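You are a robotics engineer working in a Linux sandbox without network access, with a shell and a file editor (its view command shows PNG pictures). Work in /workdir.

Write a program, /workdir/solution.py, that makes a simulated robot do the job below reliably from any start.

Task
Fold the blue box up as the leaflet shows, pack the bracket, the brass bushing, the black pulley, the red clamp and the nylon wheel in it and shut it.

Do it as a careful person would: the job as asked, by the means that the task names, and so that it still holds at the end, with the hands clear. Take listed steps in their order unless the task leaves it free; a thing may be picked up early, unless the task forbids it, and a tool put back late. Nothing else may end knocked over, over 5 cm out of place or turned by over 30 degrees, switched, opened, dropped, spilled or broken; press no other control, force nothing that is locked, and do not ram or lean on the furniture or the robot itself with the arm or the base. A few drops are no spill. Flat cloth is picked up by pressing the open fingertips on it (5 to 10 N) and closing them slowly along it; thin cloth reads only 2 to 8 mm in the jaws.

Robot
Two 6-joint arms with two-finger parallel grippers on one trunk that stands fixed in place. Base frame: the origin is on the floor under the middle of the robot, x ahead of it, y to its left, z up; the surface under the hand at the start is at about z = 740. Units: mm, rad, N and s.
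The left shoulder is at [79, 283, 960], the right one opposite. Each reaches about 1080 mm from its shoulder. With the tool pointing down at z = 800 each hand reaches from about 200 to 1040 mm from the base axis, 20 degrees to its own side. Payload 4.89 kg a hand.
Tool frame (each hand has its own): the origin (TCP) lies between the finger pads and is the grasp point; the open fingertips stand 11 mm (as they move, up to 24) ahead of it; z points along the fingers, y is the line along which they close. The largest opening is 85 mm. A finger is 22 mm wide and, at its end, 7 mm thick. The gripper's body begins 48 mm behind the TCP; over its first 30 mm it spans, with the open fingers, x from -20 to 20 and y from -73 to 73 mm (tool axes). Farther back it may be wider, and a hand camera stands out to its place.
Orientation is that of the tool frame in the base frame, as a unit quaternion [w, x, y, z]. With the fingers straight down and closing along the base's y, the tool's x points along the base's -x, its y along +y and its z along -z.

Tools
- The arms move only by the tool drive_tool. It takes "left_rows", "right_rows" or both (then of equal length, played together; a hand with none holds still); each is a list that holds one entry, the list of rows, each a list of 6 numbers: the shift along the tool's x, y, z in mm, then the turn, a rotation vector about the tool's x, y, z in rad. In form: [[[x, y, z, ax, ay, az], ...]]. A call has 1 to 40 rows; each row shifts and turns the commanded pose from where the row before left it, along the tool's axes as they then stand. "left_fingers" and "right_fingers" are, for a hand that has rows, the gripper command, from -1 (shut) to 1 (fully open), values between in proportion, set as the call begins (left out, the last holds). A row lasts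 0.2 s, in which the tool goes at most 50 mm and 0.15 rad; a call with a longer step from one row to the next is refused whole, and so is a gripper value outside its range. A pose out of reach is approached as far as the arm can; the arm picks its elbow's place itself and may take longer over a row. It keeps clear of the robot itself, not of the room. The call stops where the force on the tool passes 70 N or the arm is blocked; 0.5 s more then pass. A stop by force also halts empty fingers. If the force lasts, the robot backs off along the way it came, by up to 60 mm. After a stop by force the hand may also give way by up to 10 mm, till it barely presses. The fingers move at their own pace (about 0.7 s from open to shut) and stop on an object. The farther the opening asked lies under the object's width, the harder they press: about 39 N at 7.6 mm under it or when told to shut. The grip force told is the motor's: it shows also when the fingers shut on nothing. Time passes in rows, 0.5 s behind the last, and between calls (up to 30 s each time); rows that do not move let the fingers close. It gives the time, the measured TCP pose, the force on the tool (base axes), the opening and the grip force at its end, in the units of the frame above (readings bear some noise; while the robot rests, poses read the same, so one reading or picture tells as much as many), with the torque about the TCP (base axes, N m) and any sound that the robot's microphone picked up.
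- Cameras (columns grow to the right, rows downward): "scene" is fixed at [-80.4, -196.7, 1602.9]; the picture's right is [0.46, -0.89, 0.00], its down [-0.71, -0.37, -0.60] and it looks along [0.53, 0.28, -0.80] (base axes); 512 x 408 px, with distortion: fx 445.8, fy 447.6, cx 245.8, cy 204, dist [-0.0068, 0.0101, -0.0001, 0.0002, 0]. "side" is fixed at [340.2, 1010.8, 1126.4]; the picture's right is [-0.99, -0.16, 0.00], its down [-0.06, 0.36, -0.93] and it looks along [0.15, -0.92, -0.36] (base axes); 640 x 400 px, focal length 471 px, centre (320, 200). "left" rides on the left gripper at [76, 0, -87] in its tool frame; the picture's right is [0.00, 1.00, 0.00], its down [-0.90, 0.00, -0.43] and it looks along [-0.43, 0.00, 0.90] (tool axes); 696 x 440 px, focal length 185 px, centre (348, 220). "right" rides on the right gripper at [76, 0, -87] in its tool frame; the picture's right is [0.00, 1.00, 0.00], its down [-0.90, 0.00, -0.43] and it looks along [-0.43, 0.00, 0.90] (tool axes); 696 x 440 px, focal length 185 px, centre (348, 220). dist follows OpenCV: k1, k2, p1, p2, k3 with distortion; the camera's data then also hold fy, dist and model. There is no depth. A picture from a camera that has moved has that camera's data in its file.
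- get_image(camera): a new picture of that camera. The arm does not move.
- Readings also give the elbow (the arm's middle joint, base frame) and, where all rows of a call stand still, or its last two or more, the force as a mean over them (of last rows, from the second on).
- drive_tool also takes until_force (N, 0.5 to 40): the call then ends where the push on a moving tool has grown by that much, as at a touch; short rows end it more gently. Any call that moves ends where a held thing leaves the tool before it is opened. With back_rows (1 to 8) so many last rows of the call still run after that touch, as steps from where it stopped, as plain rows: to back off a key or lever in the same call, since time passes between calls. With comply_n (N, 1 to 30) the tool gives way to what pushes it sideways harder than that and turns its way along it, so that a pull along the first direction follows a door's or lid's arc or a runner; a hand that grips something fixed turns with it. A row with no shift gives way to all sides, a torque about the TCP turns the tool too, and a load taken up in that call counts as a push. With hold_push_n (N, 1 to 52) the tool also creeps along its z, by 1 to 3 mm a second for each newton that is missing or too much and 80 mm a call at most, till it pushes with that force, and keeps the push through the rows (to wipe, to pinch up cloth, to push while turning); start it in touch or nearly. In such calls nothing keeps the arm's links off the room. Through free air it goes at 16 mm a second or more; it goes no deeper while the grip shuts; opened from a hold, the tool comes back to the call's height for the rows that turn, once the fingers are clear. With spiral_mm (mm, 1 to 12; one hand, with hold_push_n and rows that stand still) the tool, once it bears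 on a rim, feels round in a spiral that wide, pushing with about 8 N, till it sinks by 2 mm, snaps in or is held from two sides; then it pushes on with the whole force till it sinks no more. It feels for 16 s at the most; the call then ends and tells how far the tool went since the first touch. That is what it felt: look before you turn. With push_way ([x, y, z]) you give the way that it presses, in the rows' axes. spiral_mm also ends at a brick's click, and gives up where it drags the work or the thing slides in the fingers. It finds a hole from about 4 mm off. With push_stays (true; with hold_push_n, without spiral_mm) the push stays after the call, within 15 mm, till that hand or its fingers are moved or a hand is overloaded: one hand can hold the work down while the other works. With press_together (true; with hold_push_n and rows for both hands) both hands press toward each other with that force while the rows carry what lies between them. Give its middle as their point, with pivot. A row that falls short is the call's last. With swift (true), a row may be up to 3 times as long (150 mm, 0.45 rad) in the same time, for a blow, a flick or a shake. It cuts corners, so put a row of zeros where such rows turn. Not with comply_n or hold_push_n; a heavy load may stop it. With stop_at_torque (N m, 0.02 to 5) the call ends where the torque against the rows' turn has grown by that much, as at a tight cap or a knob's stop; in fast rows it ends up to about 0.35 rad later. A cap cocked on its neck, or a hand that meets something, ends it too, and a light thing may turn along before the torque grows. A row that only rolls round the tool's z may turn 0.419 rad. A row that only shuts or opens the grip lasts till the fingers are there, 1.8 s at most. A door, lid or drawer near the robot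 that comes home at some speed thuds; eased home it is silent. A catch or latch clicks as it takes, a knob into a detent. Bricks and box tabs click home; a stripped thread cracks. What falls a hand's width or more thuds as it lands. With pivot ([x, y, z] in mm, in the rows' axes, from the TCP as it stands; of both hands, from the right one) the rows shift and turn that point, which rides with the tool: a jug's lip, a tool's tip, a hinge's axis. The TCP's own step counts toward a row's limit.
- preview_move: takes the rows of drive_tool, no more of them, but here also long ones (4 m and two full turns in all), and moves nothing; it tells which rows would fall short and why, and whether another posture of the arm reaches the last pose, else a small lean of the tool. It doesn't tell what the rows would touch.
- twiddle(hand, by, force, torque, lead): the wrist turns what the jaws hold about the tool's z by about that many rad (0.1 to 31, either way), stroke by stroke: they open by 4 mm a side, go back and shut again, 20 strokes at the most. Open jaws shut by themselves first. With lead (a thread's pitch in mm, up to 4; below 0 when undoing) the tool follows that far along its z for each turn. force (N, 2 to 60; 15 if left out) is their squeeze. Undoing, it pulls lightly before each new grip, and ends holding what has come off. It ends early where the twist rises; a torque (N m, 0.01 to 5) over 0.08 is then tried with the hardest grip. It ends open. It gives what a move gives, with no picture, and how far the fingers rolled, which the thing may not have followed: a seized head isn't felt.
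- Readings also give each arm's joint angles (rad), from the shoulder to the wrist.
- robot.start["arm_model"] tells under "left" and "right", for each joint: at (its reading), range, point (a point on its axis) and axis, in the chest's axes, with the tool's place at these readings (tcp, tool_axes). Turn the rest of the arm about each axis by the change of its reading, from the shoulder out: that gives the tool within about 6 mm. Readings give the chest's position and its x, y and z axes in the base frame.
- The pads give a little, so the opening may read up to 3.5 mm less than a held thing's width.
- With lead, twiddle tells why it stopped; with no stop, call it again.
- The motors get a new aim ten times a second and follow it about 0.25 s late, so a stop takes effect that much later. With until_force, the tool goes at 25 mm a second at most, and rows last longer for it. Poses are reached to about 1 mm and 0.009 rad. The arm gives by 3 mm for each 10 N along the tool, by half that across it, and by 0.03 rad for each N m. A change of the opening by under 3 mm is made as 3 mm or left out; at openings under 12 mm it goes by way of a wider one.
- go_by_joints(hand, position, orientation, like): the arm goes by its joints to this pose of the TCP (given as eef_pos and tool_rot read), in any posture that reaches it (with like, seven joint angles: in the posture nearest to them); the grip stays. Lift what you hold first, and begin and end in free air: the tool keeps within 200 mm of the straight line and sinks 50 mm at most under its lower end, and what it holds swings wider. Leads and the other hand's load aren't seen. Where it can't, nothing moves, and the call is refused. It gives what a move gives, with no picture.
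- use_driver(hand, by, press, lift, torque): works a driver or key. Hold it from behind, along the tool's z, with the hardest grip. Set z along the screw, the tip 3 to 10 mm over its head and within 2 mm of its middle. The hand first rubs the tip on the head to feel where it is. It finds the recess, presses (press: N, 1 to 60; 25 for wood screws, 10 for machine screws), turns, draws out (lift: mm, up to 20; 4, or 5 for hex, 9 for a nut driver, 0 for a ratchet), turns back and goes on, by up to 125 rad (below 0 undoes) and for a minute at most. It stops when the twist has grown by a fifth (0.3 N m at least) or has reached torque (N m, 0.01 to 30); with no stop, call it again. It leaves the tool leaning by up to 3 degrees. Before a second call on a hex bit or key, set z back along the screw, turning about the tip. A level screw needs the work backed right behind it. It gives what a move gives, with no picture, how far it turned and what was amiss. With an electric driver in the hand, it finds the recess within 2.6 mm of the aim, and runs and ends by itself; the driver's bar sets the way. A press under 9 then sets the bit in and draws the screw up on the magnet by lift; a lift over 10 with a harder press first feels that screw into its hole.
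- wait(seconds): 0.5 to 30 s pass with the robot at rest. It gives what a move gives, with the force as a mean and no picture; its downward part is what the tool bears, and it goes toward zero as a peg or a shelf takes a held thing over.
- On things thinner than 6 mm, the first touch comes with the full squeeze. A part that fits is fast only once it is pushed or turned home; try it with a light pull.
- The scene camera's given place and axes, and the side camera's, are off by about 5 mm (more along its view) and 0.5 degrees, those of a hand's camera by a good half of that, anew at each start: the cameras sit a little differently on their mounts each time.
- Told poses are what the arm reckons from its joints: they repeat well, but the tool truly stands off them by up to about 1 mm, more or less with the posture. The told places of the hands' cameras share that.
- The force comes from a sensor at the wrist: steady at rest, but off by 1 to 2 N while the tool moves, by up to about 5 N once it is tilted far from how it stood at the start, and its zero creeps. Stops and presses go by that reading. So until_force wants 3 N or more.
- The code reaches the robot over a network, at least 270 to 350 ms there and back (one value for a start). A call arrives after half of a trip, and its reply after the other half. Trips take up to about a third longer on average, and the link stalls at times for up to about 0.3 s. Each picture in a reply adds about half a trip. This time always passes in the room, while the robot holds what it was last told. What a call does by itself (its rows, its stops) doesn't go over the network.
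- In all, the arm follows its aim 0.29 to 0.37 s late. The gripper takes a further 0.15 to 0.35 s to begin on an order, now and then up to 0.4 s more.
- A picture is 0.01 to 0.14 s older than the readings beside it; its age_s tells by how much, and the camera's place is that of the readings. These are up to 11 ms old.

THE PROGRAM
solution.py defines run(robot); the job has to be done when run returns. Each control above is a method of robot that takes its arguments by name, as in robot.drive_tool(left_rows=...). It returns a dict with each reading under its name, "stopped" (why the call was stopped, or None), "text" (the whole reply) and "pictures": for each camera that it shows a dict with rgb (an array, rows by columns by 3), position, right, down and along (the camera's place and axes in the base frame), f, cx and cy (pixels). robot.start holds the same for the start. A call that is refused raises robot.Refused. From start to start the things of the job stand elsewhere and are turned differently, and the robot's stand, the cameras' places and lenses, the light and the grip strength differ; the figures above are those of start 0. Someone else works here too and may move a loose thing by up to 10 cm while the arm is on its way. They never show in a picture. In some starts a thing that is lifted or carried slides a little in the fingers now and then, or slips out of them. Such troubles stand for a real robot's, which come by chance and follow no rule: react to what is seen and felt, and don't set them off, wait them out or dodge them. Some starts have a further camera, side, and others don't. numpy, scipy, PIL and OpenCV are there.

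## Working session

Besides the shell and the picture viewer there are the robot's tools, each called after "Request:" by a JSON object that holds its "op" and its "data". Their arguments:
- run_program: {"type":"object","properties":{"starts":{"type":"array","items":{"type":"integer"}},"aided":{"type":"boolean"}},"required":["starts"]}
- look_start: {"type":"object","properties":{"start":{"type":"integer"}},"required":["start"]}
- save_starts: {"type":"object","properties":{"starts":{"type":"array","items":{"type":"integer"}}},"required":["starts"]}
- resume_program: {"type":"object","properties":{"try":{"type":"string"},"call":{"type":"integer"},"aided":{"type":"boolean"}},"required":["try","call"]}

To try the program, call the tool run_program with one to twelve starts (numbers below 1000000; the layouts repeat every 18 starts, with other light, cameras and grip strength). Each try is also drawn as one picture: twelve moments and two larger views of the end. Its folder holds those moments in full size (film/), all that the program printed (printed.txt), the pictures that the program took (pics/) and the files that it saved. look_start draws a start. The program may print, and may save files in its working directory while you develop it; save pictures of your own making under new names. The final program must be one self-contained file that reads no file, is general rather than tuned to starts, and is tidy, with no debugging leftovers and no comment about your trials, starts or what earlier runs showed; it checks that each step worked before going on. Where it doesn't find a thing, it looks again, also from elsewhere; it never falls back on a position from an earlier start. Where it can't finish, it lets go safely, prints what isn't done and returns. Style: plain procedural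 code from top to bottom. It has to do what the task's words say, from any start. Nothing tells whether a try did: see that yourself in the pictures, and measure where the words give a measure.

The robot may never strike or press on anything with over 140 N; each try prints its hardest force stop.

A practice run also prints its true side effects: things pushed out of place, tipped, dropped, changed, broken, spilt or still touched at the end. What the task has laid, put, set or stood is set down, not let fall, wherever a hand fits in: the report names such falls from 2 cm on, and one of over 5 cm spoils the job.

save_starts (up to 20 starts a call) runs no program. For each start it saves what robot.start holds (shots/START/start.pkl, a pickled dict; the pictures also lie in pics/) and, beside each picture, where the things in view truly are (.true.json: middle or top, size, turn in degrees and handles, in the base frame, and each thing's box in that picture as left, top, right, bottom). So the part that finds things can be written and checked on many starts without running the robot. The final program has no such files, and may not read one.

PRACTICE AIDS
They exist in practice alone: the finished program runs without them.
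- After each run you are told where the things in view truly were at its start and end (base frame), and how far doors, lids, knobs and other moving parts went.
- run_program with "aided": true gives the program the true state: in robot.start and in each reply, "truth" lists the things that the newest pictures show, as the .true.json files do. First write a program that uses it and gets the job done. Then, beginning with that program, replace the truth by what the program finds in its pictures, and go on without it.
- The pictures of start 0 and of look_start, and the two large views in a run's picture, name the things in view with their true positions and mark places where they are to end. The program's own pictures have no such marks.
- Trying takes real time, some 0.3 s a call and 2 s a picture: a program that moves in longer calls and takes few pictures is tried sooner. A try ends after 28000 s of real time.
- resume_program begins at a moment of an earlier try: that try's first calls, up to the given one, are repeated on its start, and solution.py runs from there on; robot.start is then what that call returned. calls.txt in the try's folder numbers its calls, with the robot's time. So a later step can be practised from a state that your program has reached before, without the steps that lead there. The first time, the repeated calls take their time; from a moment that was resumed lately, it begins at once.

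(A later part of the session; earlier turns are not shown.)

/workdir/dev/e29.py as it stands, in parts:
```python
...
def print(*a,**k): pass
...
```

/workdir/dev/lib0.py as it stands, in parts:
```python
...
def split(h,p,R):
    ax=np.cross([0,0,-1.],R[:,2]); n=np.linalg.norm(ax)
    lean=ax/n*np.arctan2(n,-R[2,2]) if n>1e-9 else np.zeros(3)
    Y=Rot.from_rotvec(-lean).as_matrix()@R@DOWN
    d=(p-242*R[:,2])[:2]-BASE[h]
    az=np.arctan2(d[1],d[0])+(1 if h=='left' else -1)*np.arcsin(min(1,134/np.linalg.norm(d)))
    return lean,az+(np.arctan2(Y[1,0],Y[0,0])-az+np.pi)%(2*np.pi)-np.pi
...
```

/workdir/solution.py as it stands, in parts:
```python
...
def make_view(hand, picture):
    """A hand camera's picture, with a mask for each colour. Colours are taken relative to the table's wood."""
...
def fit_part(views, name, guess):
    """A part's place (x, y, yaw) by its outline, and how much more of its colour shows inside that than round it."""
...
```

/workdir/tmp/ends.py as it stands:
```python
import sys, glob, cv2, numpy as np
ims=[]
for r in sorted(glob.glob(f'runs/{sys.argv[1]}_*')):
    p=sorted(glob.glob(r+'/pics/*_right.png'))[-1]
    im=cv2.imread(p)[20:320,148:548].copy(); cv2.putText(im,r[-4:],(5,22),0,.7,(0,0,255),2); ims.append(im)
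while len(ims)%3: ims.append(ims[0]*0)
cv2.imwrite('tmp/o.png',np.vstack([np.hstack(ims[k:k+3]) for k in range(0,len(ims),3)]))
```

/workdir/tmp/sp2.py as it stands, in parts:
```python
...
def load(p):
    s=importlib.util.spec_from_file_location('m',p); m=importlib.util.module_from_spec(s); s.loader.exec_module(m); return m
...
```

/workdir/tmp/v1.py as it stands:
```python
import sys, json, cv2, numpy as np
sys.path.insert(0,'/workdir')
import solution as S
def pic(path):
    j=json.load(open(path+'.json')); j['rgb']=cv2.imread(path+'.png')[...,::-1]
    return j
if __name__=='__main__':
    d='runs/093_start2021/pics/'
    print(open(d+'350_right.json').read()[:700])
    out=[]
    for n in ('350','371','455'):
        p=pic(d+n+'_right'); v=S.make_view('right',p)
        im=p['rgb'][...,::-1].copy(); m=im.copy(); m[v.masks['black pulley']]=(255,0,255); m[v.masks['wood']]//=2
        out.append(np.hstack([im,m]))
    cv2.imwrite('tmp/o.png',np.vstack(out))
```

View /workdir/tmp/o.png

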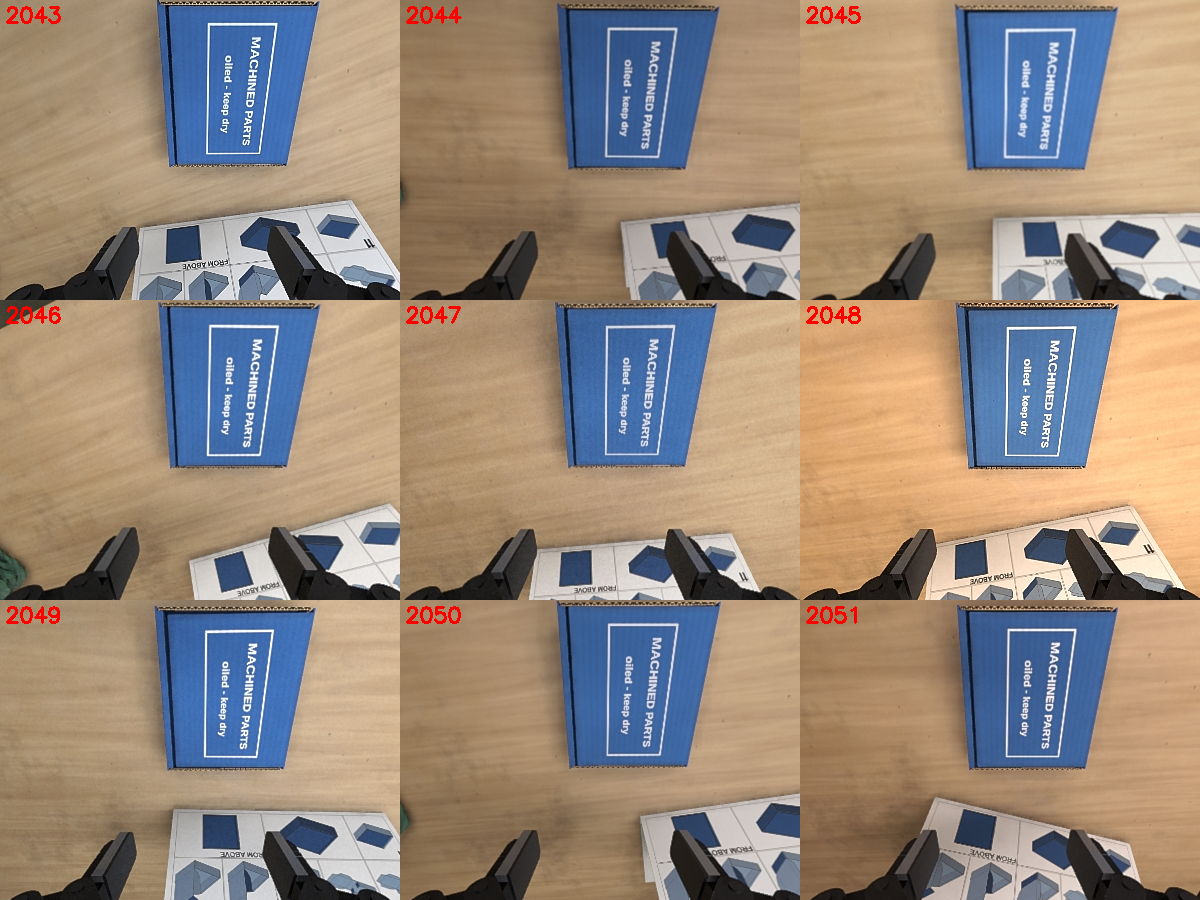

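View /workdir/runs/099_start2048/film.png

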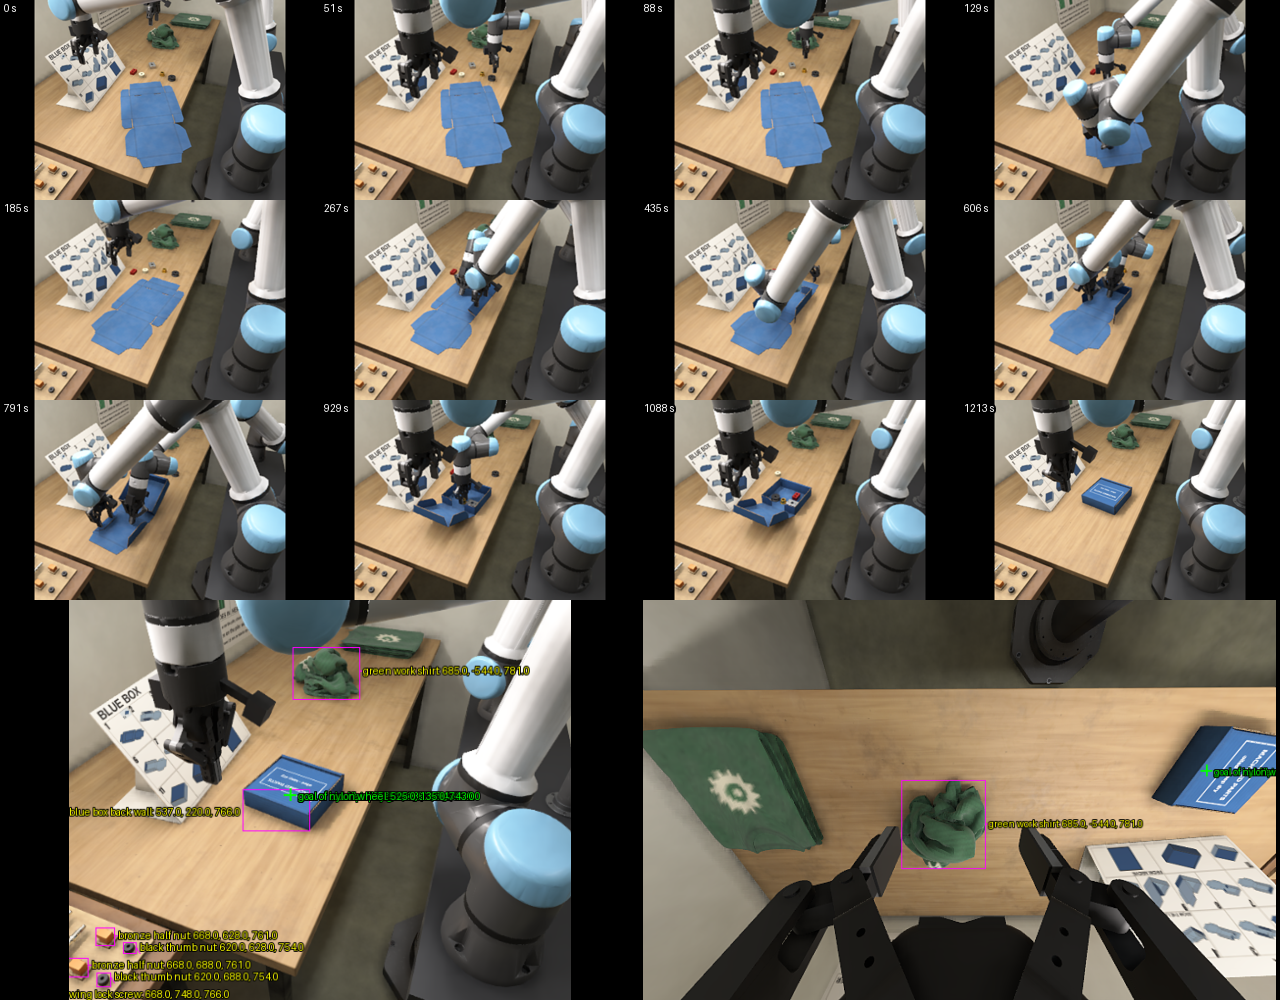

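Request:
{"op": "run_program", "data": {"starts": [2052,2053,2054,2055,2056,2057,2058,2059,2060]}}

```text
start 2052: the program ran to its end; ended at 1067 s after 401 calls; force stops 0; side effects: none; picture: runs/100_start2052/film.png
truly, at the start (base frame, mm): blue box middle [477.0, 211.0, 741.0], turned -1.0 degrees; bracket middle [321.0, -49.0, 749.0], turned -91.0 degrees; blue box inside top [477.0, 213.0, 743.0], turned -1.0 degrees; brass bushing middle [260.0, 42.0, 750.0], turned 122.0 degrees; black pulley middle [518.0, -90.0, 749.0], turned -85.0 degrees; red clamp middle [452.0, -150.0, 749.0], turned 9.0 degrees; nylon wheel middle [359.0, -265.0, 750.0], turned -138.0 degrees; box leaflet middle [752.0, 205.0, 873.0], turned -107.0 degrees; blue box right back ear middle [595.0, 320.0, 741.0], turned to 0.0 degrees (shut 90.0, open 0.0); blue box right lid wing middle [588.0, 430.0, 741.0], turned to 0.0 degrees (shut 90.0, open 0.0); blue box back wall middle [479.0, 323.0, 741.0], turned to -0.0 degrees (shut 90.0, open 0.0); blue box right side middle [593.0, 209.0, 741.0], turned to 0.0 degrees (shut 90.0, open 0.0); blue box lid middle [482.0, 429.0, 741.0], turned to 0.0 degrees (shut 90.0, open 0.0); green work shirt middle [535.0, -544.0, 781.0], its own corners (two of the hem, then the upper outer ends) [[399.0, -500.0, 742.0], [535.0, -526.0, 741.0], [449.0, -621.0, 743.0], [465.0, -465.0, 741.0]], the middle of its top edge [674.0, -553.0, 749.0], 13% lying open; blue box lid flap middle [484.0, 530.0, 741.0], turned to 0.0 degrees (shut 90.0, open 0.0); graduated collar middle [742.0, 624.0, 783.0], turned -90.0 degrees
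truly, at the end (base frame, mm): blue box middle [419.0, -73.0, 741.0], turned 1.0 degrees; bracket middle [371.0, -41.0, 752.0], turned -179.0 degrees; blue box inside top [419.0, -71.0, 743.0], turned 1.0 degrees; brass bushing middle [422.0, -39.0, 753.0], turned 112.0 degrees; black pulley middle [469.0, -39.0, 752.0], turned -84.0 degrees; red clamp middle [385.0, -101.0, 752.0], turned 2.0 degrees; nylon wheel middle [455.0, -101.0, 753.0], turned -136.0 degrees; green work shirt middle [535.0, -544.0, 781.0], its own corners (two of the hem, then the upper outer ends) [[399.0, -500.0, 742.0], [535.0, -526.0, 741.0], [449.0, -621.0, 743.0], [465.0, -465.0, 741.0]], the middle of its top edge [674.0, -553.0, 749.0], 13% lying open; bronze half nut middle [518.0, 628.0, 761.0], turned -90.0 degrees; black thumb nut middle [470.0, 628.0, 754.0], turned -90.0 degrees; bronze half nut middle [518.0, 688.0, 761.0], turned -90.0 degrees; black thumb nut middle [470.0, 688.0, 754.0], turned -90.0 degrees; short lead screw middle [568.0, 718.0, 763.0], turned 180.0 degrees; wing lock screw middle [518.0, 748.0, 766.0], turned -90.0 degrees; long lead screw middle [614.0, 718.0, 763.0], turned 180.0 degrees; brass thumb nut middle [470.0, 748.0, 754.0], turned -90.0 degrees
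truly, parts that move: blue box right back ear turns from 90 (shut) to 0 (open) degrees: 0 at the start, -43.7 to 161.4 on the way, 92 at the end; blue box right lid wing turns from 90 (shut) to 0 (open) degrees: 0 at the start, 0 to 160.8 on the way, 95.2 at the end; blue box back wall turns from 90 (shut) to 0 (open) degrees: -0 at the start, -0 to 90.6 on the way, 87.7 at the end; blue box right side turns from 90 (shut) to 0 (open) degrees: 0 at the start, 0 to 150.5 on the way, 90.2 at the end; blue box lid turns from 90 (shut) to 0 (open) degrees: 0 at the start, -1.2 to 93.4 on the way, 93.4 at the end; blue box lid flap turns from 90 (shut) to 0 (open) degrees: 0 at the start, -1 to 125.5 on the way, 86.4 at the end; blue box left lid wing turns from 90 (shut) to 0 (open) degrees: 0 at the start, 0 to 157.6 on the way, 93.1 at the end; blue box left back ear turns from 90 (shut) to 0 (open) degrees: 0 at the start, -42.3 to 160.2 on the way, 91.6 at the end
The box is folded, packed and shut.

start 2053: the program ran to its end; ended at 1101 s after 417 calls; force stops 0; side effects: none; picture: runs/100_start2053/film.png
truly, at the start (base frame, mm): blue box middle [433.0, 171.0, 741.0], turned 1.0 degrees; bracket middle [318.0, -206.0, 749.0], turned -1.0 degrees; blue box inside top [433.0, 172.0, 743.0], turned 1.0 degrees; brass bushing middle [360.0, -72.0, 750.0], turned 18.0 degrees; black pulley middle [378.0, -138.0, 749.0], turned 129.0 degrees; red clamp middle [445.0, -87.0, 749.0], turned -112.0 degrees; nylon wheel middle [485.0, -195.0, 750.0], turned 177.0 degrees; box leaflet middle [723.0, 253.0, 873.0], turned -78.0 degrees; green work shirt middle [535.0, -544.0, 781.0], its own corners (two of the hem, then the upper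 outer ends) [[399.0, -500.0, 742.0], [535.0, -526.0, 741.0], [449.0, -621.0, 743.0], [465.0, -465.0, 741.0]], the middle of its top edge [674.0, -553.0, 749.0], 13% lying open; blue box right back ear middle [548.0, 283.0, 741.0], turned to 0.0 degrees (shut 90.0, open 0.0); blue box right side middle [549.0, 172.0, 741.0], turned to 0.0 degrees (shut 90.0, open 0.0); blue box right lid wing middle [536.0, 393.0, 741.0], turned to 0.0 degrees (shut 90.0, open 0.0); blue box right front ear middle [551.0, 60.0, 741.0], turned to -0.0 degrees (shut 90.0, open 0.0); blue box back wall middle [432.0, 282.0, 741.0], turned to -0.0 degrees (shut 90.0, open 0.0); blue box lid middle [430.0, 388.0, 741.0], turned to 0.0 degrees (shut 90.0, open 0.0); blue box front wall middle [435.0, 59.0, 741.0], turned to -0.0 degrees (shut 90.0, open 0.0)
truly, at the end (base frame, mm): blue box middle [492.0, -20.0, 741.0], turned 15.0 degrees; bracket middle [437.0, -1.0, 752.0], turned 15.0 degrees; blue box inside top [492.0, -18.0, 743.0], turned 15.0 degrees; brass bushing middle [485.0, 11.0, 753.0], turned 37.0 degrees; black pulley middle [531.0, 23.0, 752.0], turned 123.0 degrees; red clamp middle [465.0, -57.0, 752.0], turned -165.0 degrees; nylon wheel middle [534.0, -39.0, 753.0], turned -179.0 degrees; green work shirt middle [535.0, -544.0, 781.0], its own corners (two of the hem, then the upper outer ends) [[399.0, -500.0, 742.0], [535.0, -526.0, 741.0], [449.0, -621.0, 743.0], [465.0, -465.0, 741.0]], the middle of its top edge [674.0, -553.0, 749.0], 13% lying open; bronze half nut middle [518.0, 628.0, 761.0], turned -90.0 degrees; black thumb nut middle [470.0, 628.0, 754.0], turned -90.0 degrees; bronze half nut middle [518.0, 688.0, 761.0], turned -90.0 degrees; black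 thumb nut middle [470.0, 688.0, 754.0], turned -90.0 degrees; short lead screw middle [568.0, 718.0, 763.0], turned 180.0 degrees; wing lock screw middle [518.0, 748.0, 766.0], turned -90.0 degrees; long lead screw middle [614.0, 718.0, 763.0], turned 180.0 degrees; brass thumb nut middle [470.0, 748.0, 754.0], turned -90.0 degrees
truly, parts that move: blue box right back ear turns from 90 (shut) to 0 (open) degrees: 0 at the start, -52.5 to 158.4 on the way, 91.3 at the end; blue box right side turns from 90 (shut) to 0 (open) degrees: 0 at the start, 0 to 152.9 on the way, 91.2 at the end; blue box right lid wing turns from 90 (shut) to 0 (open) degrees: 0 at the start, 0 to 162.1 on the way, 95.9 at the end; blue box right front ear turns from 90 (shut) to 0 (open) degrees: -0 at the start, -52.6 to 154 on the way, 89.6 at the end; blue box back wall turns from 90 (shut) to 0 (open) degrees: -0 at the start, -0 to 90.6 on the way, 87.9 at the end; blue box lid turns from 90 (shut) to 0 (open) degrees: 0 at the start, -1.1 to 93.7 on the way, 93.7 at the end; blue box front wall turns from 90 (shut) to 0 (open) degrees: -0 at the start, -0.1 to 91 on the way, 89.4 at the end; blue box lid flap turns from 90 (shut) to 0 (open) degrees: 0 at the start, -0.8 to 124.1 on the way, 86.1 at the end
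While getting ready: the brass bushing is not in the fingers
The box is folded, packed and shut.

start 2054: the program ran to its end; ended at 1016 s after 370 calls; force stops 0; side effects: none; picture: runs/100_start2054/film.png
truly, at the start (base frame, mm): blue box middle [562.0, 257.0, 741.0], turned 16.0 degrees; bracket middle [367.0, -13.0, 749.0], turned -135.0 degrees; blue box inside top [562.0, 259.0, 743.0], turned 16.0 degrees; brass bushing middle [552.0, 17.0, 750.0], turned -160.0 degrees; black pulley middle [515.0, -70.0, 749.0], turned 67.0 degrees; red clamp middle [673.0, -111.0, 749.0], turned -5.0 degrees; nylon wheel middle [594.0, -85.0, 750.0], turned 49.0 degrees; blue box right side middle [674.0, 290.0, 741.0], turned to 0.0 degrees (shut 90.0, open 0.0); blue box right back ear middle [643.0, 396.0, 741.0], turned to 0.0 degrees (shut 90.0, open 0.0); blue box back wall middle [531.0, 364.0, 741.0], turned to -0.0 degrees (shut 90.0, open 0.0); blue box front wall middle [593.0, 150.0, 741.0], turned to -0.0 degrees (shut 90.0, open 0.0); blue box right front ear middle [705.0, 182.0, 741.0], turned to -0.0 degrees (shut 90.0, open 0.0); blue box wall top middle [601.0, 124.0, 741.0], turned to -0.0 degrees (shut 90.0, open 0.0); blue box left side middle [451.0, 225.0, 741.0], turned to 0.0 degrees (shut 90.0, open 0.0); box leaflet middle [855.0, 164.0, 873.0], turned -88.0 degrees; blue box inner wall middle [609.0, 97.0, 741.0], turned to -0.0 degrees (shut 90.0, open 0.0)
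truly, at the end (base frame, mm): blue box middle [580.0, 115.0, 741.0], turned 12.0 degrees; bracket middle [527.0, 136.0, 752.0], turned -168.0 degrees; blue box inside top [580.0, 117.0, 743.0], turned 12.0 degrees; brass bushing middle [576.0, 146.0, 753.0], turned -158.0 degrees; black pulley middle [620.0, 156.0, 752.0], turned 69.0 degrees; red clamp middle [551.0, 79.0, 752.0], turned 12.0 degrees; nylon wheel middle [621.0, 94.0, 753.0], turned 51.0 degrees; green work shirt middle [635.0, -494.0, 781.0], its own corners (two of the hem, then the upper outer ends) [[499.0, -450.0, 742.0], [635.0, -476.0, 741.0], [549.0, -571.0, 743.0], [565.0, -415.0, 741.0]], the middle of its top edge [774.0, -503.0, 749.0], 13% lying open; black thumb nut middle [570.0, 678.0, 754.0], turned -90.0 degrees; bronze half nut middle [618.0, 678.0, 761.0], turned -90.0 degrees; black thumb nut middle [570.0, 738.0, 754.0], turned -90.0 degrees; bronze half nut middle [618.0, 738.0, 761.0], turned -90.0 degrees; blue box back wall middle [562.0, 201.0, 766.0], turned to 87.7 degrees (shut 90.0, open 0.0); blue box left back ear middle [501.0, 182.0, 766.0], turned to 92.0 degrees (shut 90.0, open 0.0); brass thumb nut middle [570.0, 798.0, 754.0], turned -90.0 degrees
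truly, parts that move: blue box right side turns from 90 (shut) to 0 (open) degrees: 0 at the start, 0 to 151 on the way, 91 at the end; blue box right back ear turns from 90 (shut) to 0 (open) degrees: 0 at the start, -45.7 to 160.9 on the way, 92 at the end; blue box back wall turns from 90 (shut) to 0 (open) degrees: -0 at the start, -0 to 90.6 on the way, 87.7 at the end; blue box front wall turns from 90 (shut) to 0 (open) degrees: -0 at the start, -0 to 91 on the way, 89.4 at the end; blue box right front ear turns from 90 (shut) to 0 (open) degrees: -0 at the start, -45.8 to 154 on the way, 89.6 at the end; blue box wall top turns from 90 (shut) to 0 (open) degrees: -0 at the start, -0.2 to 98.8 on the way, 89.7 at the end; blue box left side turns from 90 (shut) to 0 (open) degrees: 0 at the start, 0 to 151.4 on the way, 90.8 at the end; blue box inner wall turns from 90 (shut) to 0 (open) degrees: -0 at the start, -0 to 107.5 on the way, 89.5 at the end
The box is folded, packed and shut.

start 2055: the program ran to its end; ended at 947 s after 344 calls; force stops 0; side effects: none; picture: runs/100_start2055/film.png
truly, at the start (base frame, mm): blue box middle [536.0, 132.0, 741.0], turned -12.0 degrees; bracket middle [490.0, -230.0, 749.0], turned -62.0 degrees; blue box inside top [536.0, 134.0, 743.0], turned -12.0 degrees; brass bushing middle [616.0, -291.0, 750.0], turned -84.0 degrees; black pulley middle [579.0, -208.0, 749.0], turned 100.0 degrees; red clamp middle [414.0, -160.0, 749.0], turned 107.0 degrees; nylon wheel middle [361.0, -27.0, 750.0], turned 13.0 degrees; box leaflet middle [800.0, 172.0, 873.0], turned -96.0 degrees; blue box back wall middle [559.0, 241.0, 741.0], turned to -0.0 degrees (shut 90.0, open 0.0);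 blue box right back ear middle [672.0, 216.0, 741.0], turned to 0.0 degrees (shut 90.0, open 0.0); blue box right side middle [650.0, 108.0, 741.0], turned to 0.0 degrees (shut 90.0, open 0.0); blue box lid middle [581.0, 345.0, 741.0], turned to 0.0 degrees (shut 90.0, open 0.0); blue box right lid wing middle [686.0, 326.0, 741.0], turned to 0.0 degrees (shut 90.0, open 0.0); blue box left back ear middle [446.0, 264.0, 741.0], turned to 0.0 degrees (shut 90.0, open 0.0); blue box left side middle [422.0, 156.0, 741.0], turned to 0.0 degrees (shut 90.0, open 0.0); green work shirt middle [635.0, -594.0, 781.0], its own corners (two of the hem, then the upper outer ends) [[499.0, -550.0, 742.0], [635.0, -576.0, 741.0], [549.0, -671.0, 743.0], [565.0, -515.0, 741.0]], the middle of its top edge [774.0, -603.0, 749.0], 13% lying open
truly, at the end (base frame, mm): blue box middle [497.0, 119.0, 741.0], turned -9.0 degrees; bracket middle [455.0, 157.0, 752.0], turned -9.0 degrees; blue box inside top [498.0, 121.0, 743.0], turned -9.0 degrees; brass bushing middle [503.0, 150.0, 753.0], turned -77.0 degrees; black pulley middle [551.0, 143.0, 752.0], turned 100.0 degrees; red clamp middle [458.0, 95.0, 752.0], turned 171.0 degrees; nylon wheel middle [528.0, 84.0, 753.0], turned 13.0 degrees; black thumb nut middle [570.0, 578.0, 754.0], turned -90.0 degrees; green work shirt middle [635.0, -594.0, 781.0], its own corners (two of the hem, then the upper outer ends) [[499.0, -550.0, 742.0], [635.0, -576.0, 741.0], [549.0, -671.0, 743.0], [565.0, -515.0, 741.0]], the middle of its top edge [774.0, -603.0, 749.0], 13% lying open; bronze half nut middle [618.0, 578.0, 761.0], turned -90.0 degrees; black thumb nut middle [570.0, 638.0, 754.0], turned -90.0 degrees; bronze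 half nut middle [618.0, 638.0, 761.0], turned -90.0 degrees; brass thumb nut middle [570.0, 698.0, 754.0], turned -90.0 degrees; wing lock screw middle [618.0, 698.0, 766.0], turned -90.0 degrees; short lead screw middle [668.0, 668.0, 763.0], turned 180.0 degrees; long lead screw middle [714.0, 668.0, 763.0], turned 180.0 degrees
truly, parts that move: blue box back wall turns from 90 (shut) to 0 (open) degrees: -0 at the start, -0 to 90.6 on the way, 87.7 at the end; blue box right back ear turns from 90 (shut) to 0 (open) degrees: 0 at the start, -38.3 to 159.2 on the way, 91.5 at the end; blue box right side turns from 90 (shut) to 0 (open) degrees: 0 at the start, 0 to 149.1 on the way, 90.2 at the end; blue box lid turns from 90 (shut) to 0 (open) degrees: 0 at the start, -1.3 to 92.9 on the way, 92.9 at the end; blue box right lid wing turns from 90 (shut) to 0 (open) degrees: 0 at the start, 0 to 160.6 on the way, 95 at the end; blue box left back ear turns from 90 (shut) to 0 (open) degrees: 0 at the start, -46.3 to 162.7 on the way, 92.3 at the end; blue box left side turns from 90 (shut) to 0 (open) degrees: 0 at the start, 0 to 151.1 on the way, 90.3 at the end; blue box left lid wing turns from 90 (shut) to 0 (open) degrees: 0 at the start, 0 to 155.7 on the way, 92 at the end
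The box is folded, packed and shut.

start 2056: the program ran to its end; ended at 1039 s after 375 calls; force stops 0; side effects: none; picture: runs/100_start2056/film.png
truly, at the start (base frame, mm): blue box middle [655.0, 92.0, 741.0], turned 50.0 degrees; bracket middle [892.0, -226.0, 749.0], turned 87.0 degrees; blue box inside top [653.0, 93.0, 743.0], turned 50.0 degrees; brass bushing middle [759.0, -152.0, 750.0], turned -108.0 degrees; black pulley middle [968.0, 106.0, 749.0], turned -72.0 degrees; red clamp middle [828.0, -190.0, 749.0], turned 113.0 degrees; nylon wheel middle [850.0, -56.0, 750.0], turned 55.0 degrees; blue box right back ear middle [644.0, 252.0, 741.0], turned to 0.0 degrees (shut 90.0, open 0.0); blue box right side middle [729.0, 181.0, 741.0], turned to 0.0 degrees (shut 90.0, open 0.0); blue box right lid wing middle [554.0, 315.0, 741.0], turned to 0.0 degrees (shut 90.0, open 0.0); blue box back wall middle [569.0, 164.0, 741.0], turned to -0.0 degrees (shut 90.0, open 0.0); blue box right front ear middle [815.0, 109.0, 741.0], turned to -0.0 degrees (shut 90.0, open 0.0); blue box lid middle [488.0, 232.0, 741.0], turned to 0.0 degrees (shut 90.0, open 0.0); box leaflet middle [1008.0, 336.0, 873.0], turned -38.0 degrees; blue box front wall middle [740.0, 21.0, 741.0], turned to -0.0 degrees (shut 90.0, open 0.0); blue box wall top middle [761.0, 3.0, 741.0], turned to -0.0 degrees (shut 90.0, open 0.0)
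truly, at the end (base frame, mm): blue box middle [670.0, 61.0, 741.0], turned 18.0 degrees; bracket middle [611.0, 76.0, 752.0], turned 19.0 degrees; blue box inside top [669.0, 63.0, 743.0], turned 18.0 degrees; brass bushing middle [661.0, 93.0, 753.0], turned -108.0 degrees; black pulley middle [706.0, 107.0, 752.0], turned -123.0 degrees; red clamp middle [644.0, 23.0, 752.0], turned -162.0 degrees; nylon wheel middle [712.0, 46.0, 753.0], turned 43.0 degrees; bronze half nut middle [453.0, 492.0, 761.0], turned -45.0 degrees; bronze half nut middle [410.0, 535.0, 761.0], turned -45.0 degrees; black thumb nut middle [419.0, 458.0, 754.0], turned -45.0 degrees; short lead screw middle [425.0, 591.0, 763.0], turned -135.0 degrees; long lead screw middle [457.0, 624.0, 763.0], turned -135.0 degrees; black thumb nut middle [376.0, 501.0, 754.0], turned -45.0 degrees; wing lock screw middle [368.0, 577.0, 766.0], turned -45.0 degrees; graduated collar middle [614.0, 648.0, 783.0], turned -45.0 degrees; slide parts board middle [454.0, 621.0, 766.0], turned -45.0 degrees
truly, parts that move: blue box right back ear turns from 90 (shut) to 0 (open) degrees: 0 at the start, -34.9 to 157.3 on the way, 90.1 at the end; blue box right side turns from 90 (shut) to 0 (open) degrees: 0 at the start, 0 to 148.3 on the way, 90.1 at the end; blue box right lid wing turns from 90 (shut) to 0 (open) degrees: 0 at the start, 0 to 162.9 on the way, 96.5 at the end; blue box back wall turns from 90 (shut) to 0 (open) degrees: -0 at the start, -0 to 90.5 on the way, 87.6 at the end; blue box right front ear turns from 90 (shut) to 0 (open) degrees: -0 at the start, -34.9 to 152.8 on the way, 89.6 at the end; blue box lid turns from 90 (shut) to 0 (open) degrees: 0 at the start, -1.1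 to 94.2 on the way, 94.2 at the end; blue box front wall turns from 90 (shut) to 0 (open) degrees: -0 at the start, -0.1 to 91 on the way, 89.4 at the end; blue box wall top turns from 90 (shut) to 0 (open) degrees: -0 at the start, -0 to 98.4 on the way, 89.4 at the end
The box is folded, packed and shut.

start 2057: the program ran to its end; ended at 1100 s after 401 calls; force stops 0; side effects: none; picture: runs/100_start2057/film.png
truly, at the start (base frame, mm): blue box middle [419.0, 66.0, 741.0], turned -21.0 degrees; bracket middle [596.0, -117.0, 749.0], turned -3.0 degrees; blue box inside top [420.0, 68.0, 743.0], turned -21.0 degrees; brass bushing middle [340.0, -178.0, 750.0], turned 10.0 degrees; black pulley middle [590.0, -31.0, 749.0], turned 64.0 degrees; red clamp middle [502.0, -207.0, 749.0], turned 112.0 degrees; nylon wheel middle [509.0, -340.0, 750.0], turned 2.0 degrees; green work shirt middle [585.0, -644.0, 781.0], its own corners (two of the hem, then the upper outer ends) [[449.0, -600.0, 742.0], [585.0, -626.0, 741.0], [499.0, -720.0, 743.0], [515.0, -565.0, 741.0]], the middle of its top edge [724.0, -653.0, 749.0], 13% lying open; blue box right back ear middle [567.0, 128.0, 741.0], turned to 0.0 degrees (shut 90.0, open 0.0); blue box right side middle [528.0, 25.0, 741.0], turned to 0.0 degrees (shut 90.0, open 0.0); box leaflet middle [789.0, 138.0, 873.0], turned -100.0 degrees; blue box back wall middle [459.0, 170.0, 741.0], turned to -0.0 degrees (shut 90.0, open 0.0); blue box right lid wing middle [597.0, 234.0, 741.0], turned to 0.0 degrees (shut 90.0, open 0.0); blue box lid middle [497.0, 269.0, 741.0], turned to 0.0 degrees (shut 90.0, open 0.0); blue box right front ear middle [487.0, -80.0, 741.0],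 turned to -0.0 degrees (shut 90.0, open 0.0); blue box front wall middle [379.0, -38.0, 741.0], turned to -0.0 degrees (shut 90.0, open 0.0)
truly, at the end (base frame, mm): blue box middle [431.0, 81.0, 741.0], turned -28.0 degrees; bracket middle [402.0, 131.0, 752.0], turned -28.0 degrees; blue box inside top [432.0, 83.0, 743.0], turned -28.0 degrees; brass bushing middle [447.0, 108.0, 753.0], turned 12.0 degrees; black pulley middle [487.0, 86.0, 752.0], turned 66.0 degrees; red clamp middle [385.0, 72.0, 752.0], turned 152.0 degrees; nylon wheel middle [449.0, 37.0, 753.0], turned 4.0 degrees; black thumb nut middle [520.0, 528.0, 754.0], turned -90.0 degrees; bronze half nut middle [568.0, 528.0, 761.0], turned -90.0 degrees; black thumb nut middle [520.0, 588.0, 754.0], turned -90.0 degrees; bronze half nut middle [568.0, 588.0, 761.0], turned -90.0 degrees; green work shirt middle [585.0, -644.0, 781.0], its own corners (two of the hem, then the upper outer ends) [[449.0, -600.0, 742.0], [585.0, -626.0, 741.0], [499.0, -720.0, 743.0], [515.0, -565.0, 741.0]], the middle of its top edge [724.0, -653.0, 749.0], 13% lying open; wing lock screw middle [568.0, 648.0, 766.0], turned -90.0 degrees; brass thumb nut middle [520.0, 648.0, 754.0], turned -90.0 degrees; short lead screw middle [618.0, 618.0, 763.0], turned 180.0 degrees; long lead screw middle [664.0, 618.0, 763.0], turned 180.0 degrees
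truly, parts that move: blue box right back ear turns from 90 (shut) to 0 (open) degrees: 0 at the start, -44.3 to 161.2 on the way, 92 at the end; blue box right side turns from 90 (shut) to 0 (open) degrees: 0 at the start, 0 to 150.6 on the way, 91.1 at the end; blue box back wall turns from 90 (shut) to 0 (open) degrees: -0 at the start, -0.1 to 90.6 on the way, 87.7 at the end; blue box right lid wing turns from 90 (shut) to 0 (open) degrees: 0 at the start, 0 to 163.9 on the way, 97 at the end; blue box lid turns from 90 (shut) to 0 (open) degrees: 0 at the start, -1.4 to 93.5 on the way, 93.5 at the end; blue box right front ear turns from 90 (shut) to 0 (open) degrees: -0 at the start, -44.4 to 154.1 on the way, 89.6 at the end; blue box front wall turns from 90 (shut) to 0 (open) degrees: -0 at the start, -0.1 to 91 on the way, 89.4 at the end; blue box lid flap turns from 90 (shut) to 0 (open) degrees: 0 at the start, -1.8 to 125.8 on the way, 86.3 at the end
While packing the bracket: stopped in row 3 (right hand): the held thing left the tool; the commanded pose is now the measured one
While packing the brass bushing: the brass bushing is not in the fingers
The box is folded, packed and shut.

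start 2058: the program ran to its end; ended at 1067 s after 389 calls; force stops 0; side effects: none; picture: runs/100_start2058/film.png
truly, at the start (base frame, mm): blue box middle [592.0, 297.0, 741.0], turned -29.0 degrees; bracket middle [428.0, 19.0, 749.0], turned -138.0 degrees; blue box inside top [593.0, 299.0, 743.0], turned -29.0 degrees; brass bushing middle [506.0, 100.0, 750.0], turned 101.0 degrees; black pulley middle [530.0, -81.0, 749.0], turned -20.0 degrees; red clamp middle [652.0, -77.0, 749.0], turned 10.0 degrees; nylon wheel middle [731.0, 44.0, 750.0], turned -142.0 degrees; blue box left back ear middle [545.0, 451.0, 741.0], turned to 0.0 degrees (shut 90.0, open 0.0); blue box back wall middle [646.0, 395.0, 741.0], turned to -0.0 degrees (shut 90.0, open 0.0); blue box left lid wing middle [607.0, 542.0, 741.0], turned to 0.0 degrees (shut 90.0, open 0.0); blue box lid middle [698.0, 487.0, 741.0], turned to 0.0 degrees (shut 90.0, open 0.0); blue box left side middle [491.0, 354.0, 741.0], turned to 0.0 degrees (shut 90.0, open 0.0); blue box right back ear middle [747.0, 338.0, 741.0], turned to 0.0 degrees (shut 90.0, open 0.0); blue box right lid wing middle [792.0, 438.0, 741.0], turned to 0.0 degrees (shut 90.0, open 0.0); blue box lid flap middle [748.0, 576.0, 741.0], turned to 0.0 degrees (shut 90.0, open 0.0); blue box right side middle [693.0, 241.0, 741.0], turned to 0.0 degrees (shut 90.0, open 0.0)
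truly, at the end (base frame, mm): blue box middle [532.0, 130.0, 741.0], turned -26.0 degrees; bracket middle [506.0, 180.0, 752.0], turned 154.0 degrees; blue box inside top [533.0, 132.0, 743.0], turned -26.0 degrees; brass bushing middle [550.0, 157.0, 753.0], turned 104.0 degrees; black pulley middle [591.0, 137.0, 752.0], turned -15.0 degrees; red clamp middle [489.0, 120.0, 752.0], turned -26.0 degrees; nylon wheel middle [553.0, 88.0, 753.0], turned -138.0 degrees; green work shirt middle [685.0, -444.0, 781.0], its own corners (two of the hem, then the upper outer ends) [[549.0, -400.0, 742.0], [685.0, -426.0, 741.0], [599.0, -521.0, 743.0], [615.0, -365.0, 741.0]], the middle of its top edge [824.0, -453.0, 749.0], 13% lying open; blue box left back ear middle [511.0, 232.0, 765.0], turned to 92.2 degrees (shut 90.0, open 0.0); black thumb nut middle [620.0, 728.0, 754.0], turned -90.0 degrees; bronze half nut middle [668.0, 728.0, 761.0], turned -90.0 degrees; blue box back wall middle [571.0, 209.0, 766.0], turned to 87.6 degrees (shut 90.0, open 0.0)
truly, parts that move: blue box left back ear turns from 90 (shut) to 0 (open) degrees: 0 at the start, -49.5 to 161 on the way, 92.2 at the end; blue box back wall turns from 90 (shut) to 0 (open) degrees: -0 at the start, -0.1 to 90.6 on the way, 87.6 at the end; blue box left lid wing turns from 90 (shut) to 0 (open) degrees: 0 at the start, 0 to 159 on the way, 94.1 at the end; blue box lid turns from 90 (shut) to 0 (open) degrees: 0 at the start, -1.3 to 92 on the way, 92 at the end; blue box left side turns from 90 (shut) to 0 (open) degrees: 0 at the start, 0 to 152 on the way, 91.2 at the end; blue box right back ear turns from 90 (shut) to 0 (open) degrees: 0 at the start, -31.1 to 160.7 on the way, 91.6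 at the end; blue box right lid wing turns from 90 (shut) to 0 (open) degrees: 0 at the start, 0 to 159 on the way, 94.1 at the end; blue box lid flap turns from 90 (shut) to 0 (open) degrees: 0 at the start, -1.3 to 127.6 on the way, 87.6 at the end
The box is folded, packed and shut.

start 2059: the program ran to its end; ended at 995 s after 349 calls; force stops 0; side effects: none; picture: runs/100_start2059/film.png
truly, at the start (base frame, mm): blue box middle [488.0, 173.0, 741.0], turned 0.0 degrees; bracket middle [604.0, -251.0, 749.0], turned -141.0 degrees; blue box inside top [488.0, 175.0, 743.0], turned 0.0 degrees; brass bushing middle [520.0, -115.0, 750.0], turned -24.0 degrees; black pulley middle [683.0, 27.0, 749.0], turned -100.0 degrees; red clamp middle [420.0, -113.0, 749.0], turned -100.0 degrees; nylon wheel middle [623.0, -101.0, 750.0], turned -8.0 degrees; blue box right side middle [604.0, 173.0, 741.0], turned to 0.0 degrees (shut 90.0, open 0.0); blue box right back ear middle [604.0, 284.0, 741.0], turned to 0.0 degrees (shut 90.0, open 0.0); blue box back wall middle [488.0, 285.0, 741.0], turned to -0.0 degrees (shut 90.0, open 0.0); blue box right front ear middle [603.0, 61.0, 741.0], turned to -0.0 degrees (shut 90.0, open 0.0); blue box front wall middle [487.0, 62.0, 741.0], turned to -0.0 degrees (shut 90.0, open 0.0); box leaflet middle [837.0, 302.0, 873.0], turned -86.0 degrees; blue box right lid wing middle [594.0, 394.0, 741.0], turned to 0.0 degrees (shut 90.0, open 0.0); blue box wall top middle [487.0, 34.0, 741.0], turned to -0.0 degrees (shut 90.0, open 0.0); blue box lid middle [488.0, 391.0, 741.0], turned to 0.0 degrees (shut 90.0, open 0.0)
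truly, at the end (base frame, mm): blue box middle [538.0, 137.0, 741.0], turned 1.0 degrees; bracket middle [489.0, 170.0, 752.0], turned -180.0 degrees; blue box inside top [538.0, 139.0, 743.0], turned 1.0 degrees; brass bushing middle [539.0, 170.0, 753.0], turned -23.0 degrees; black pulley middle [587.0, 171.0, 752.0], turned -101.0 degrees; red clamp middle [502.0, 109.0, 752.0], turned -179.0 degrees; nylon wheel middle [574.0, 110.0, 753.0], turned -8.0 degrees; green work shirt middle [685.0, -544.0, 781.0], its own corners (two of the hem, then the upper outer ends) [[549.0, -500.0, 742.0], [685.0, -526.0, 741.0], [599.0, -621.0, 743.0], [615.0, -465.0, 741.0]], the middle of its top edge [824.0, -553.0, 749.0], 13% lying open; black thumb nut middle [620.0, 628.0, 754.0], turned -90.0 degrees; bronze half nut middle [668.0, 628.0, 761.0], turned -90.0 degrees; black thumb nut middle [620.0, 688.0, 754.0], turned -90.0 degrees; bronze half nut middle [668.0, 688.0, 761.0], turned -90.0 degrees; blue box back wall middle [537.0, 225.0, 766.0], turned to 87.7 degrees (shut 90.0, open 0.0); blue box left back ear middle [474.0, 218.0, 765.0], turned to 92.5 degrees (shut 90.0, open 0.0); brass thumb nut middle [620.0, 748.0, 754.0], turned -90.0 degrees; blue box right back ear middle [601.0, 220.0, 765.0], turned to 91.8 degrees (shut 90.0, open 0.0)
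truly, parts that move: blue box right side turns from 90 (shut) to 0 (open) degrees: 0 at the start, 0 to 150 on the way, 91 at the end; blue box right back ear turns from 90 (shut) to 0 (open) degrees: 0 at the start, -42 to 159.8 on the way, 91.8 at the end; blue box back wall turns from 90 (shut) to 0 (open) degrees: -0 at the start, -0 to 90.6 on the way, 87.7 at the end; blue box right front ear turns from 90 (shut) to 0 (open) degrees: -0 at the start, -42 to 153.8 on the way, 89.6 at the end; blue box front wall turns from 90 (shut) to 0 (open) degrees: -0 at the start, -0.1 to 91.1 on the way, 89.4 at the end; blue box right lid wing turns from 90 (shut) to 0 (open) degrees: 0 at the start, 0 to 160.1 on the way, 94.7 at the end; blue box wall top turns from 90 (shut) to 0 (open) degrees: -0 at the start, -0 to 98.8 on the way, 89.6 at the end; blue box lid turns from 90 (shut) to 0 (open) degrees: 0 at the start, -1.2 to 92.9 on the way, 92.9 at the end
The box is folded, packed and shut.

start 2060: the program ran to its end; ended at 1057 s after 393 calls; force stops 0; side effects: none; picture: runs/100_start2060/film.png
truly, at the start (base frame, mm): blue box middle [404.0, 252.0, 741.0], turned 9.0 degrees; bracket middle [357.0, -180.0, 749.0], turned -155.0 degrees; blue box inside top [403.0, 254.0, 743.0], turned 9.0 degrees; brass bushing middle [584.0, -53.0, 750.0], turned -174.0 degrees; black pulley middle [505.0, -139.0, 749.0], turned 21.0 degrees; red clamp middle [497.0, -22.0, 749.0], turned -148.0 degrees; nylon wheel middle [389.0, -15.0, 750.0], turned -59.0 degrees; green work shirt middle [535.0, -444.0, 781.0], its own corners (two of the hem, then the upper outer ends) [[399.0, -400.0, 742.0], [535.0, -426.0, 741.0], [449.0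, -521.0, 743.0], [465.0, -365.0, 741.0]], the middle of its top edge [674.0, -453.0, 749.0], 13% lying open; blue box right back ear middle [501.0, 380.0, 741.0], turned to 0.0 degrees (shut 90.0, open 0.0); blue box right side middle [518.0, 270.0, 741.0], turned to 0.0 degrees (shut 90.0, open 0.0); blue box back wall middle [386.0, 362.0, 741.0], turned to -0.0 degrees (shut 90.0, open 0.0); blue box right lid wing middle [474.0, 487.0, 741.0], turned to 0.0 degrees (shut 90.0, open 0.0); blue box inner wall middle [430.0, 88.0, 741.0], turned to -0.0 degrees (shut 90.0, open 0.0); blue box right front ear middle [536.0, 159.0, 741.0], turned to -0.0 degrees (shut 90.0, open 0.0); box leaflet middle [785.0, 228.0, 873.0], turned -76.0 degrees; blue box lid middle [370.0, 467.0, 741.0], turned to 0.0 degrees (shut 90.0, open 0.0)
truly, at the end (base frame, mm): blue box middle [544.0, 46.0, 741.0], turned 12.0 degrees; bracket middle [491.0, 66.0, 752.0], turned -168.0 degrees; blue box inside top [544.0, 48.0, 743.0], turned 12.0 degrees; brass bushing middle [539.0, 77.0, 753.0], turned -153.0 degrees; black pulley middle [585.0, 88.0, 752.0], turned 26.0 degrees; red clamp middle [515.0, 10.0, 752.0], turned -168.0 degrees; nylon wheel middle [585.0, 25.0, 753.0], turned -58.0 degrees; green work shirt middle [535.0, -444.0, 781.0], its own corners (two of the hem, then the upper outer ends) [[399.0, -400.0, 742.0], [535.0, -426.0, 741.0], [449.0, -521.0, 743.0], [465.0, -365.0, 741.0]], the middle of its top edge [674.0, -453.0, 749.0], 13% lying open; bronze half nut middle [518.0, 728.0, 761.0], turned -90.0 degrees; black thumb nut middle [470.0, 728.0, 754.0], turned -90.0 degrees; bronze half nut middle [518.0, 788.0, 761.0], turned -90.0 degrees; black thumb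 nut middle [470.0, 788.0, 754.0], turned -90.0 degrees
truly, parts that move: blue box right back ear turns from 90 (shut) to 0 (open) degrees: 0 at the start, -44.6 to 159.6 on the way, 91.5 at the end; blue box right side turns from 90 (shut) to 0 (open) degrees: 0 at the start, 0 to 150.7 on the way, 90.8 at the end; blue box back wall turns from 90 (shut) to 0 (open) degrees: -0 at the start, -0 to 90.6 on the way, 87.7 at the end; blue box right lid wing turns from 90 (shut) to 0 (open) degrees: 0 at the start, 0 to 161.4 on the way, 95.5 at the end; blue box inner wall turns from 90 (shut) to 0 (open) degrees: -0 at the start, -0 to 106.2 on the way, 89.3 at the end; blue box right front ear turns from 90 (shut) to 0 (open) degrees: -0 at the start, -44.7 to 154.9 on the way, 89.6 at the end; blue box lid turns from 90 (shut) to 0 (open) degrees: 0 at the start, -1.1 to 92.9 on the way, 92.9 at the end; blue box front wall turns from 90 (shut) to 0 (open) degrees: -0 at the start, -0.1 to 91 on the way, 89.4 at the end
The box is folded, packed and shut.
```

```bash
cd /workdir && python tmp/ends.py 100 && cp tmp/o.png tmp/o2.png && cat > tmp/v9.py <<'E'
# where the hand stood at each close look, in order: a repeat of a part at another place shows that it had moved
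import sys, glob; sys.path.insert(0,'tmp')
from v1 import *
J=S.job
for run in ['099_start2044','099_start2045','099_start2046','099_start2047','099_start2048','099_start2049','100_start2053','100_start2057']:
    d='runs/'+run+'/pics/'
    J.__dict__.update(pose=np.array([0.,0,740,0]),trim={h:np.zeros(7) for h in ('left','right')})
    out=[]
    for p in sorted(glob.glob(d+'*.png')):
        n=p.split('/')[-1][:-4]; j=json.load(open(d+n+'.json'))
        if n.startswith('000') or not (160<j['position'][2]-740<177) or not -0.915<j['along'][2]<-0.89: continue
        v=S.make_view(n.split('_')[1],pic(d+n)); r=np.array(j['right']); tcp=np.array(j['position'])+76*np.array([r[1],-r[0],0])
        fits={k:S.fit_part([v],k,tcp) for k in S.PARTS}
        k=max(fits,key=lambda k:fits[k][1])
        if fits[k][1]>0.5: out.append(f"{n[:3]}:{k.split()[-1]}({fits[k][0][0]:.0f},{fits[k][0][1]:.0f})")
    print(run[-4:],' '.join(out))
E
python tmp/v9.py; cmp solution.py tmp/solution_099.py && echo same; grep -n "#" solution.py | cut -c1-150; grep -n -E "open\(|truth|pickle|import " solution.py
```

```text
2044 025:bracket(421,-68) 054:bracket(349,-88) 345:bracket(402,-220) 360:bushing(654,-148) 374:pulley(353,-163) 389:clamp(697,-89) 403:wheel(490,-215)
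2045 282:bracket(366,-305) 296:bushing(692,-301) 311:pulley(386,-216) 336:pulley(416,-284) 351:clamp(631,-259) 366:wheel(469,-274)
2046 026:bracket(439,-39) 295:bracket(439,-97) 310:bushing(638,-46) 324:pulley(516,-150) 339:clamp(359,-98) 354:wheel(641,34) 379:wheel(688,122)
2047 025:pulley(554,-48) 304:bracket(451,-128) 319:bushing(467,-198) 334:pulley(579,-70) 348:clamp(380,-75) 378:clamp(403,-20) 392:wheel(661,23)
2048 026:pulley(463,-81) 040:bushing(530,-103) 054:wheel(635,-45) 360:bracket(622,-169) 374:bushing(530,-143) 389:pulley(458,-132) 418:pulley(458,-134) 432:clamp(697,-61) 447:wheel(635,-95) 472:wheel(661,-48)
2049 025:bushing(404,-225) 039:wheel(593,-163) 304:bracket(575,-320) 319:bushing(384,-260) 333:pulley(433,-344) 348:clamp(679,-221) 384:wheel(650,-138)
2053 026:pulley(376,-139) 040:bushing(358,-71) 070:bushing(314,-17) 083:wheel(481,-194) 097:clamp(443,-89) 369:bracket(314,-206) 383:bushing(254,-83) 398:pulley(281,-138) 412:clamp(374,-266) 415:clamp(373,-264) 430:wheel(442,-276)
2057 025:pulley(590,-33) 301:bracket(596,-119) 330:bracket(597,-120) 345:bushing(339,-180) 370:bushing(338,-241) 385:pulley(656,-171) 399:clamp(499,-208) 414:wheel(507,-341)
same
16:# ---------------------------------------------------------------- geometry
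17:# Box frame: origin under the middle of the base, y towards the lid, z up. Lengths in mm, angles in degrees.
19:TABLE_HEIGHT = 740.0  # roughly; it is then measured
84:# The back row of the box is packed first. The sides of a pale part mirror the table, so only its top shows.
148:# ---------------------------------------------------------------- pictures
159:    # Where brass shines it is as pale as white or as the wood; the latter can be told only on the card.
211:# ---------------------------------------------------------------- finding the box
287:# ---------------------------------------------------------------- the table from above
347:# ---------------------------------------------------------------- finding the parts
395:# ---------------------------------------------------------------- moving the arms
396:# A tool pose is a pair: the TCP's position and the tool's axes, both in the base frame.
403:NEAREST, FARTHEST = 300, 905  # of a wrist from its arm's base axis
545:# ---------------------------------------------------------------- looking round
546:# Where a camera looks straight down from (x, y, z, yaw): a first round, and one for what that didn't show.
648:# ---------------------------------------------------------------- taking and setting down parts
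777:# ---------------------------------------------------------------- making room
778:# In the box frame: where fingers must find the table, the rim of what blank and fingers sweep, where the wrists go.
881:# ---------------------------------------------------------------- folding
939:# For each panel that is bent over the blank: where the right hand holds and how it leans, the panel's length, the
940:# working fingers' opening and radius, how far and how long the panel is bent, and the least angle it has to keep.
1044:        # The edge does not slide on the fingers: off its own arc, the wall would buckle at its upper creases.
1157:# ---------------------------------------------------------------- packing and shutting
1207:        # One fingertip lies on the lid, the other in front of the flap, so deep under the lid's plane.
1257:# ---------------------------------------------------------------- the job
2:from types import SimpleNamespace
4:import cv2
5:import numpy as np
6:from scipy.ndimage import binary_fill_holes, distance_transform_edt
7:from scipy.spatial.transform import Rotation
```

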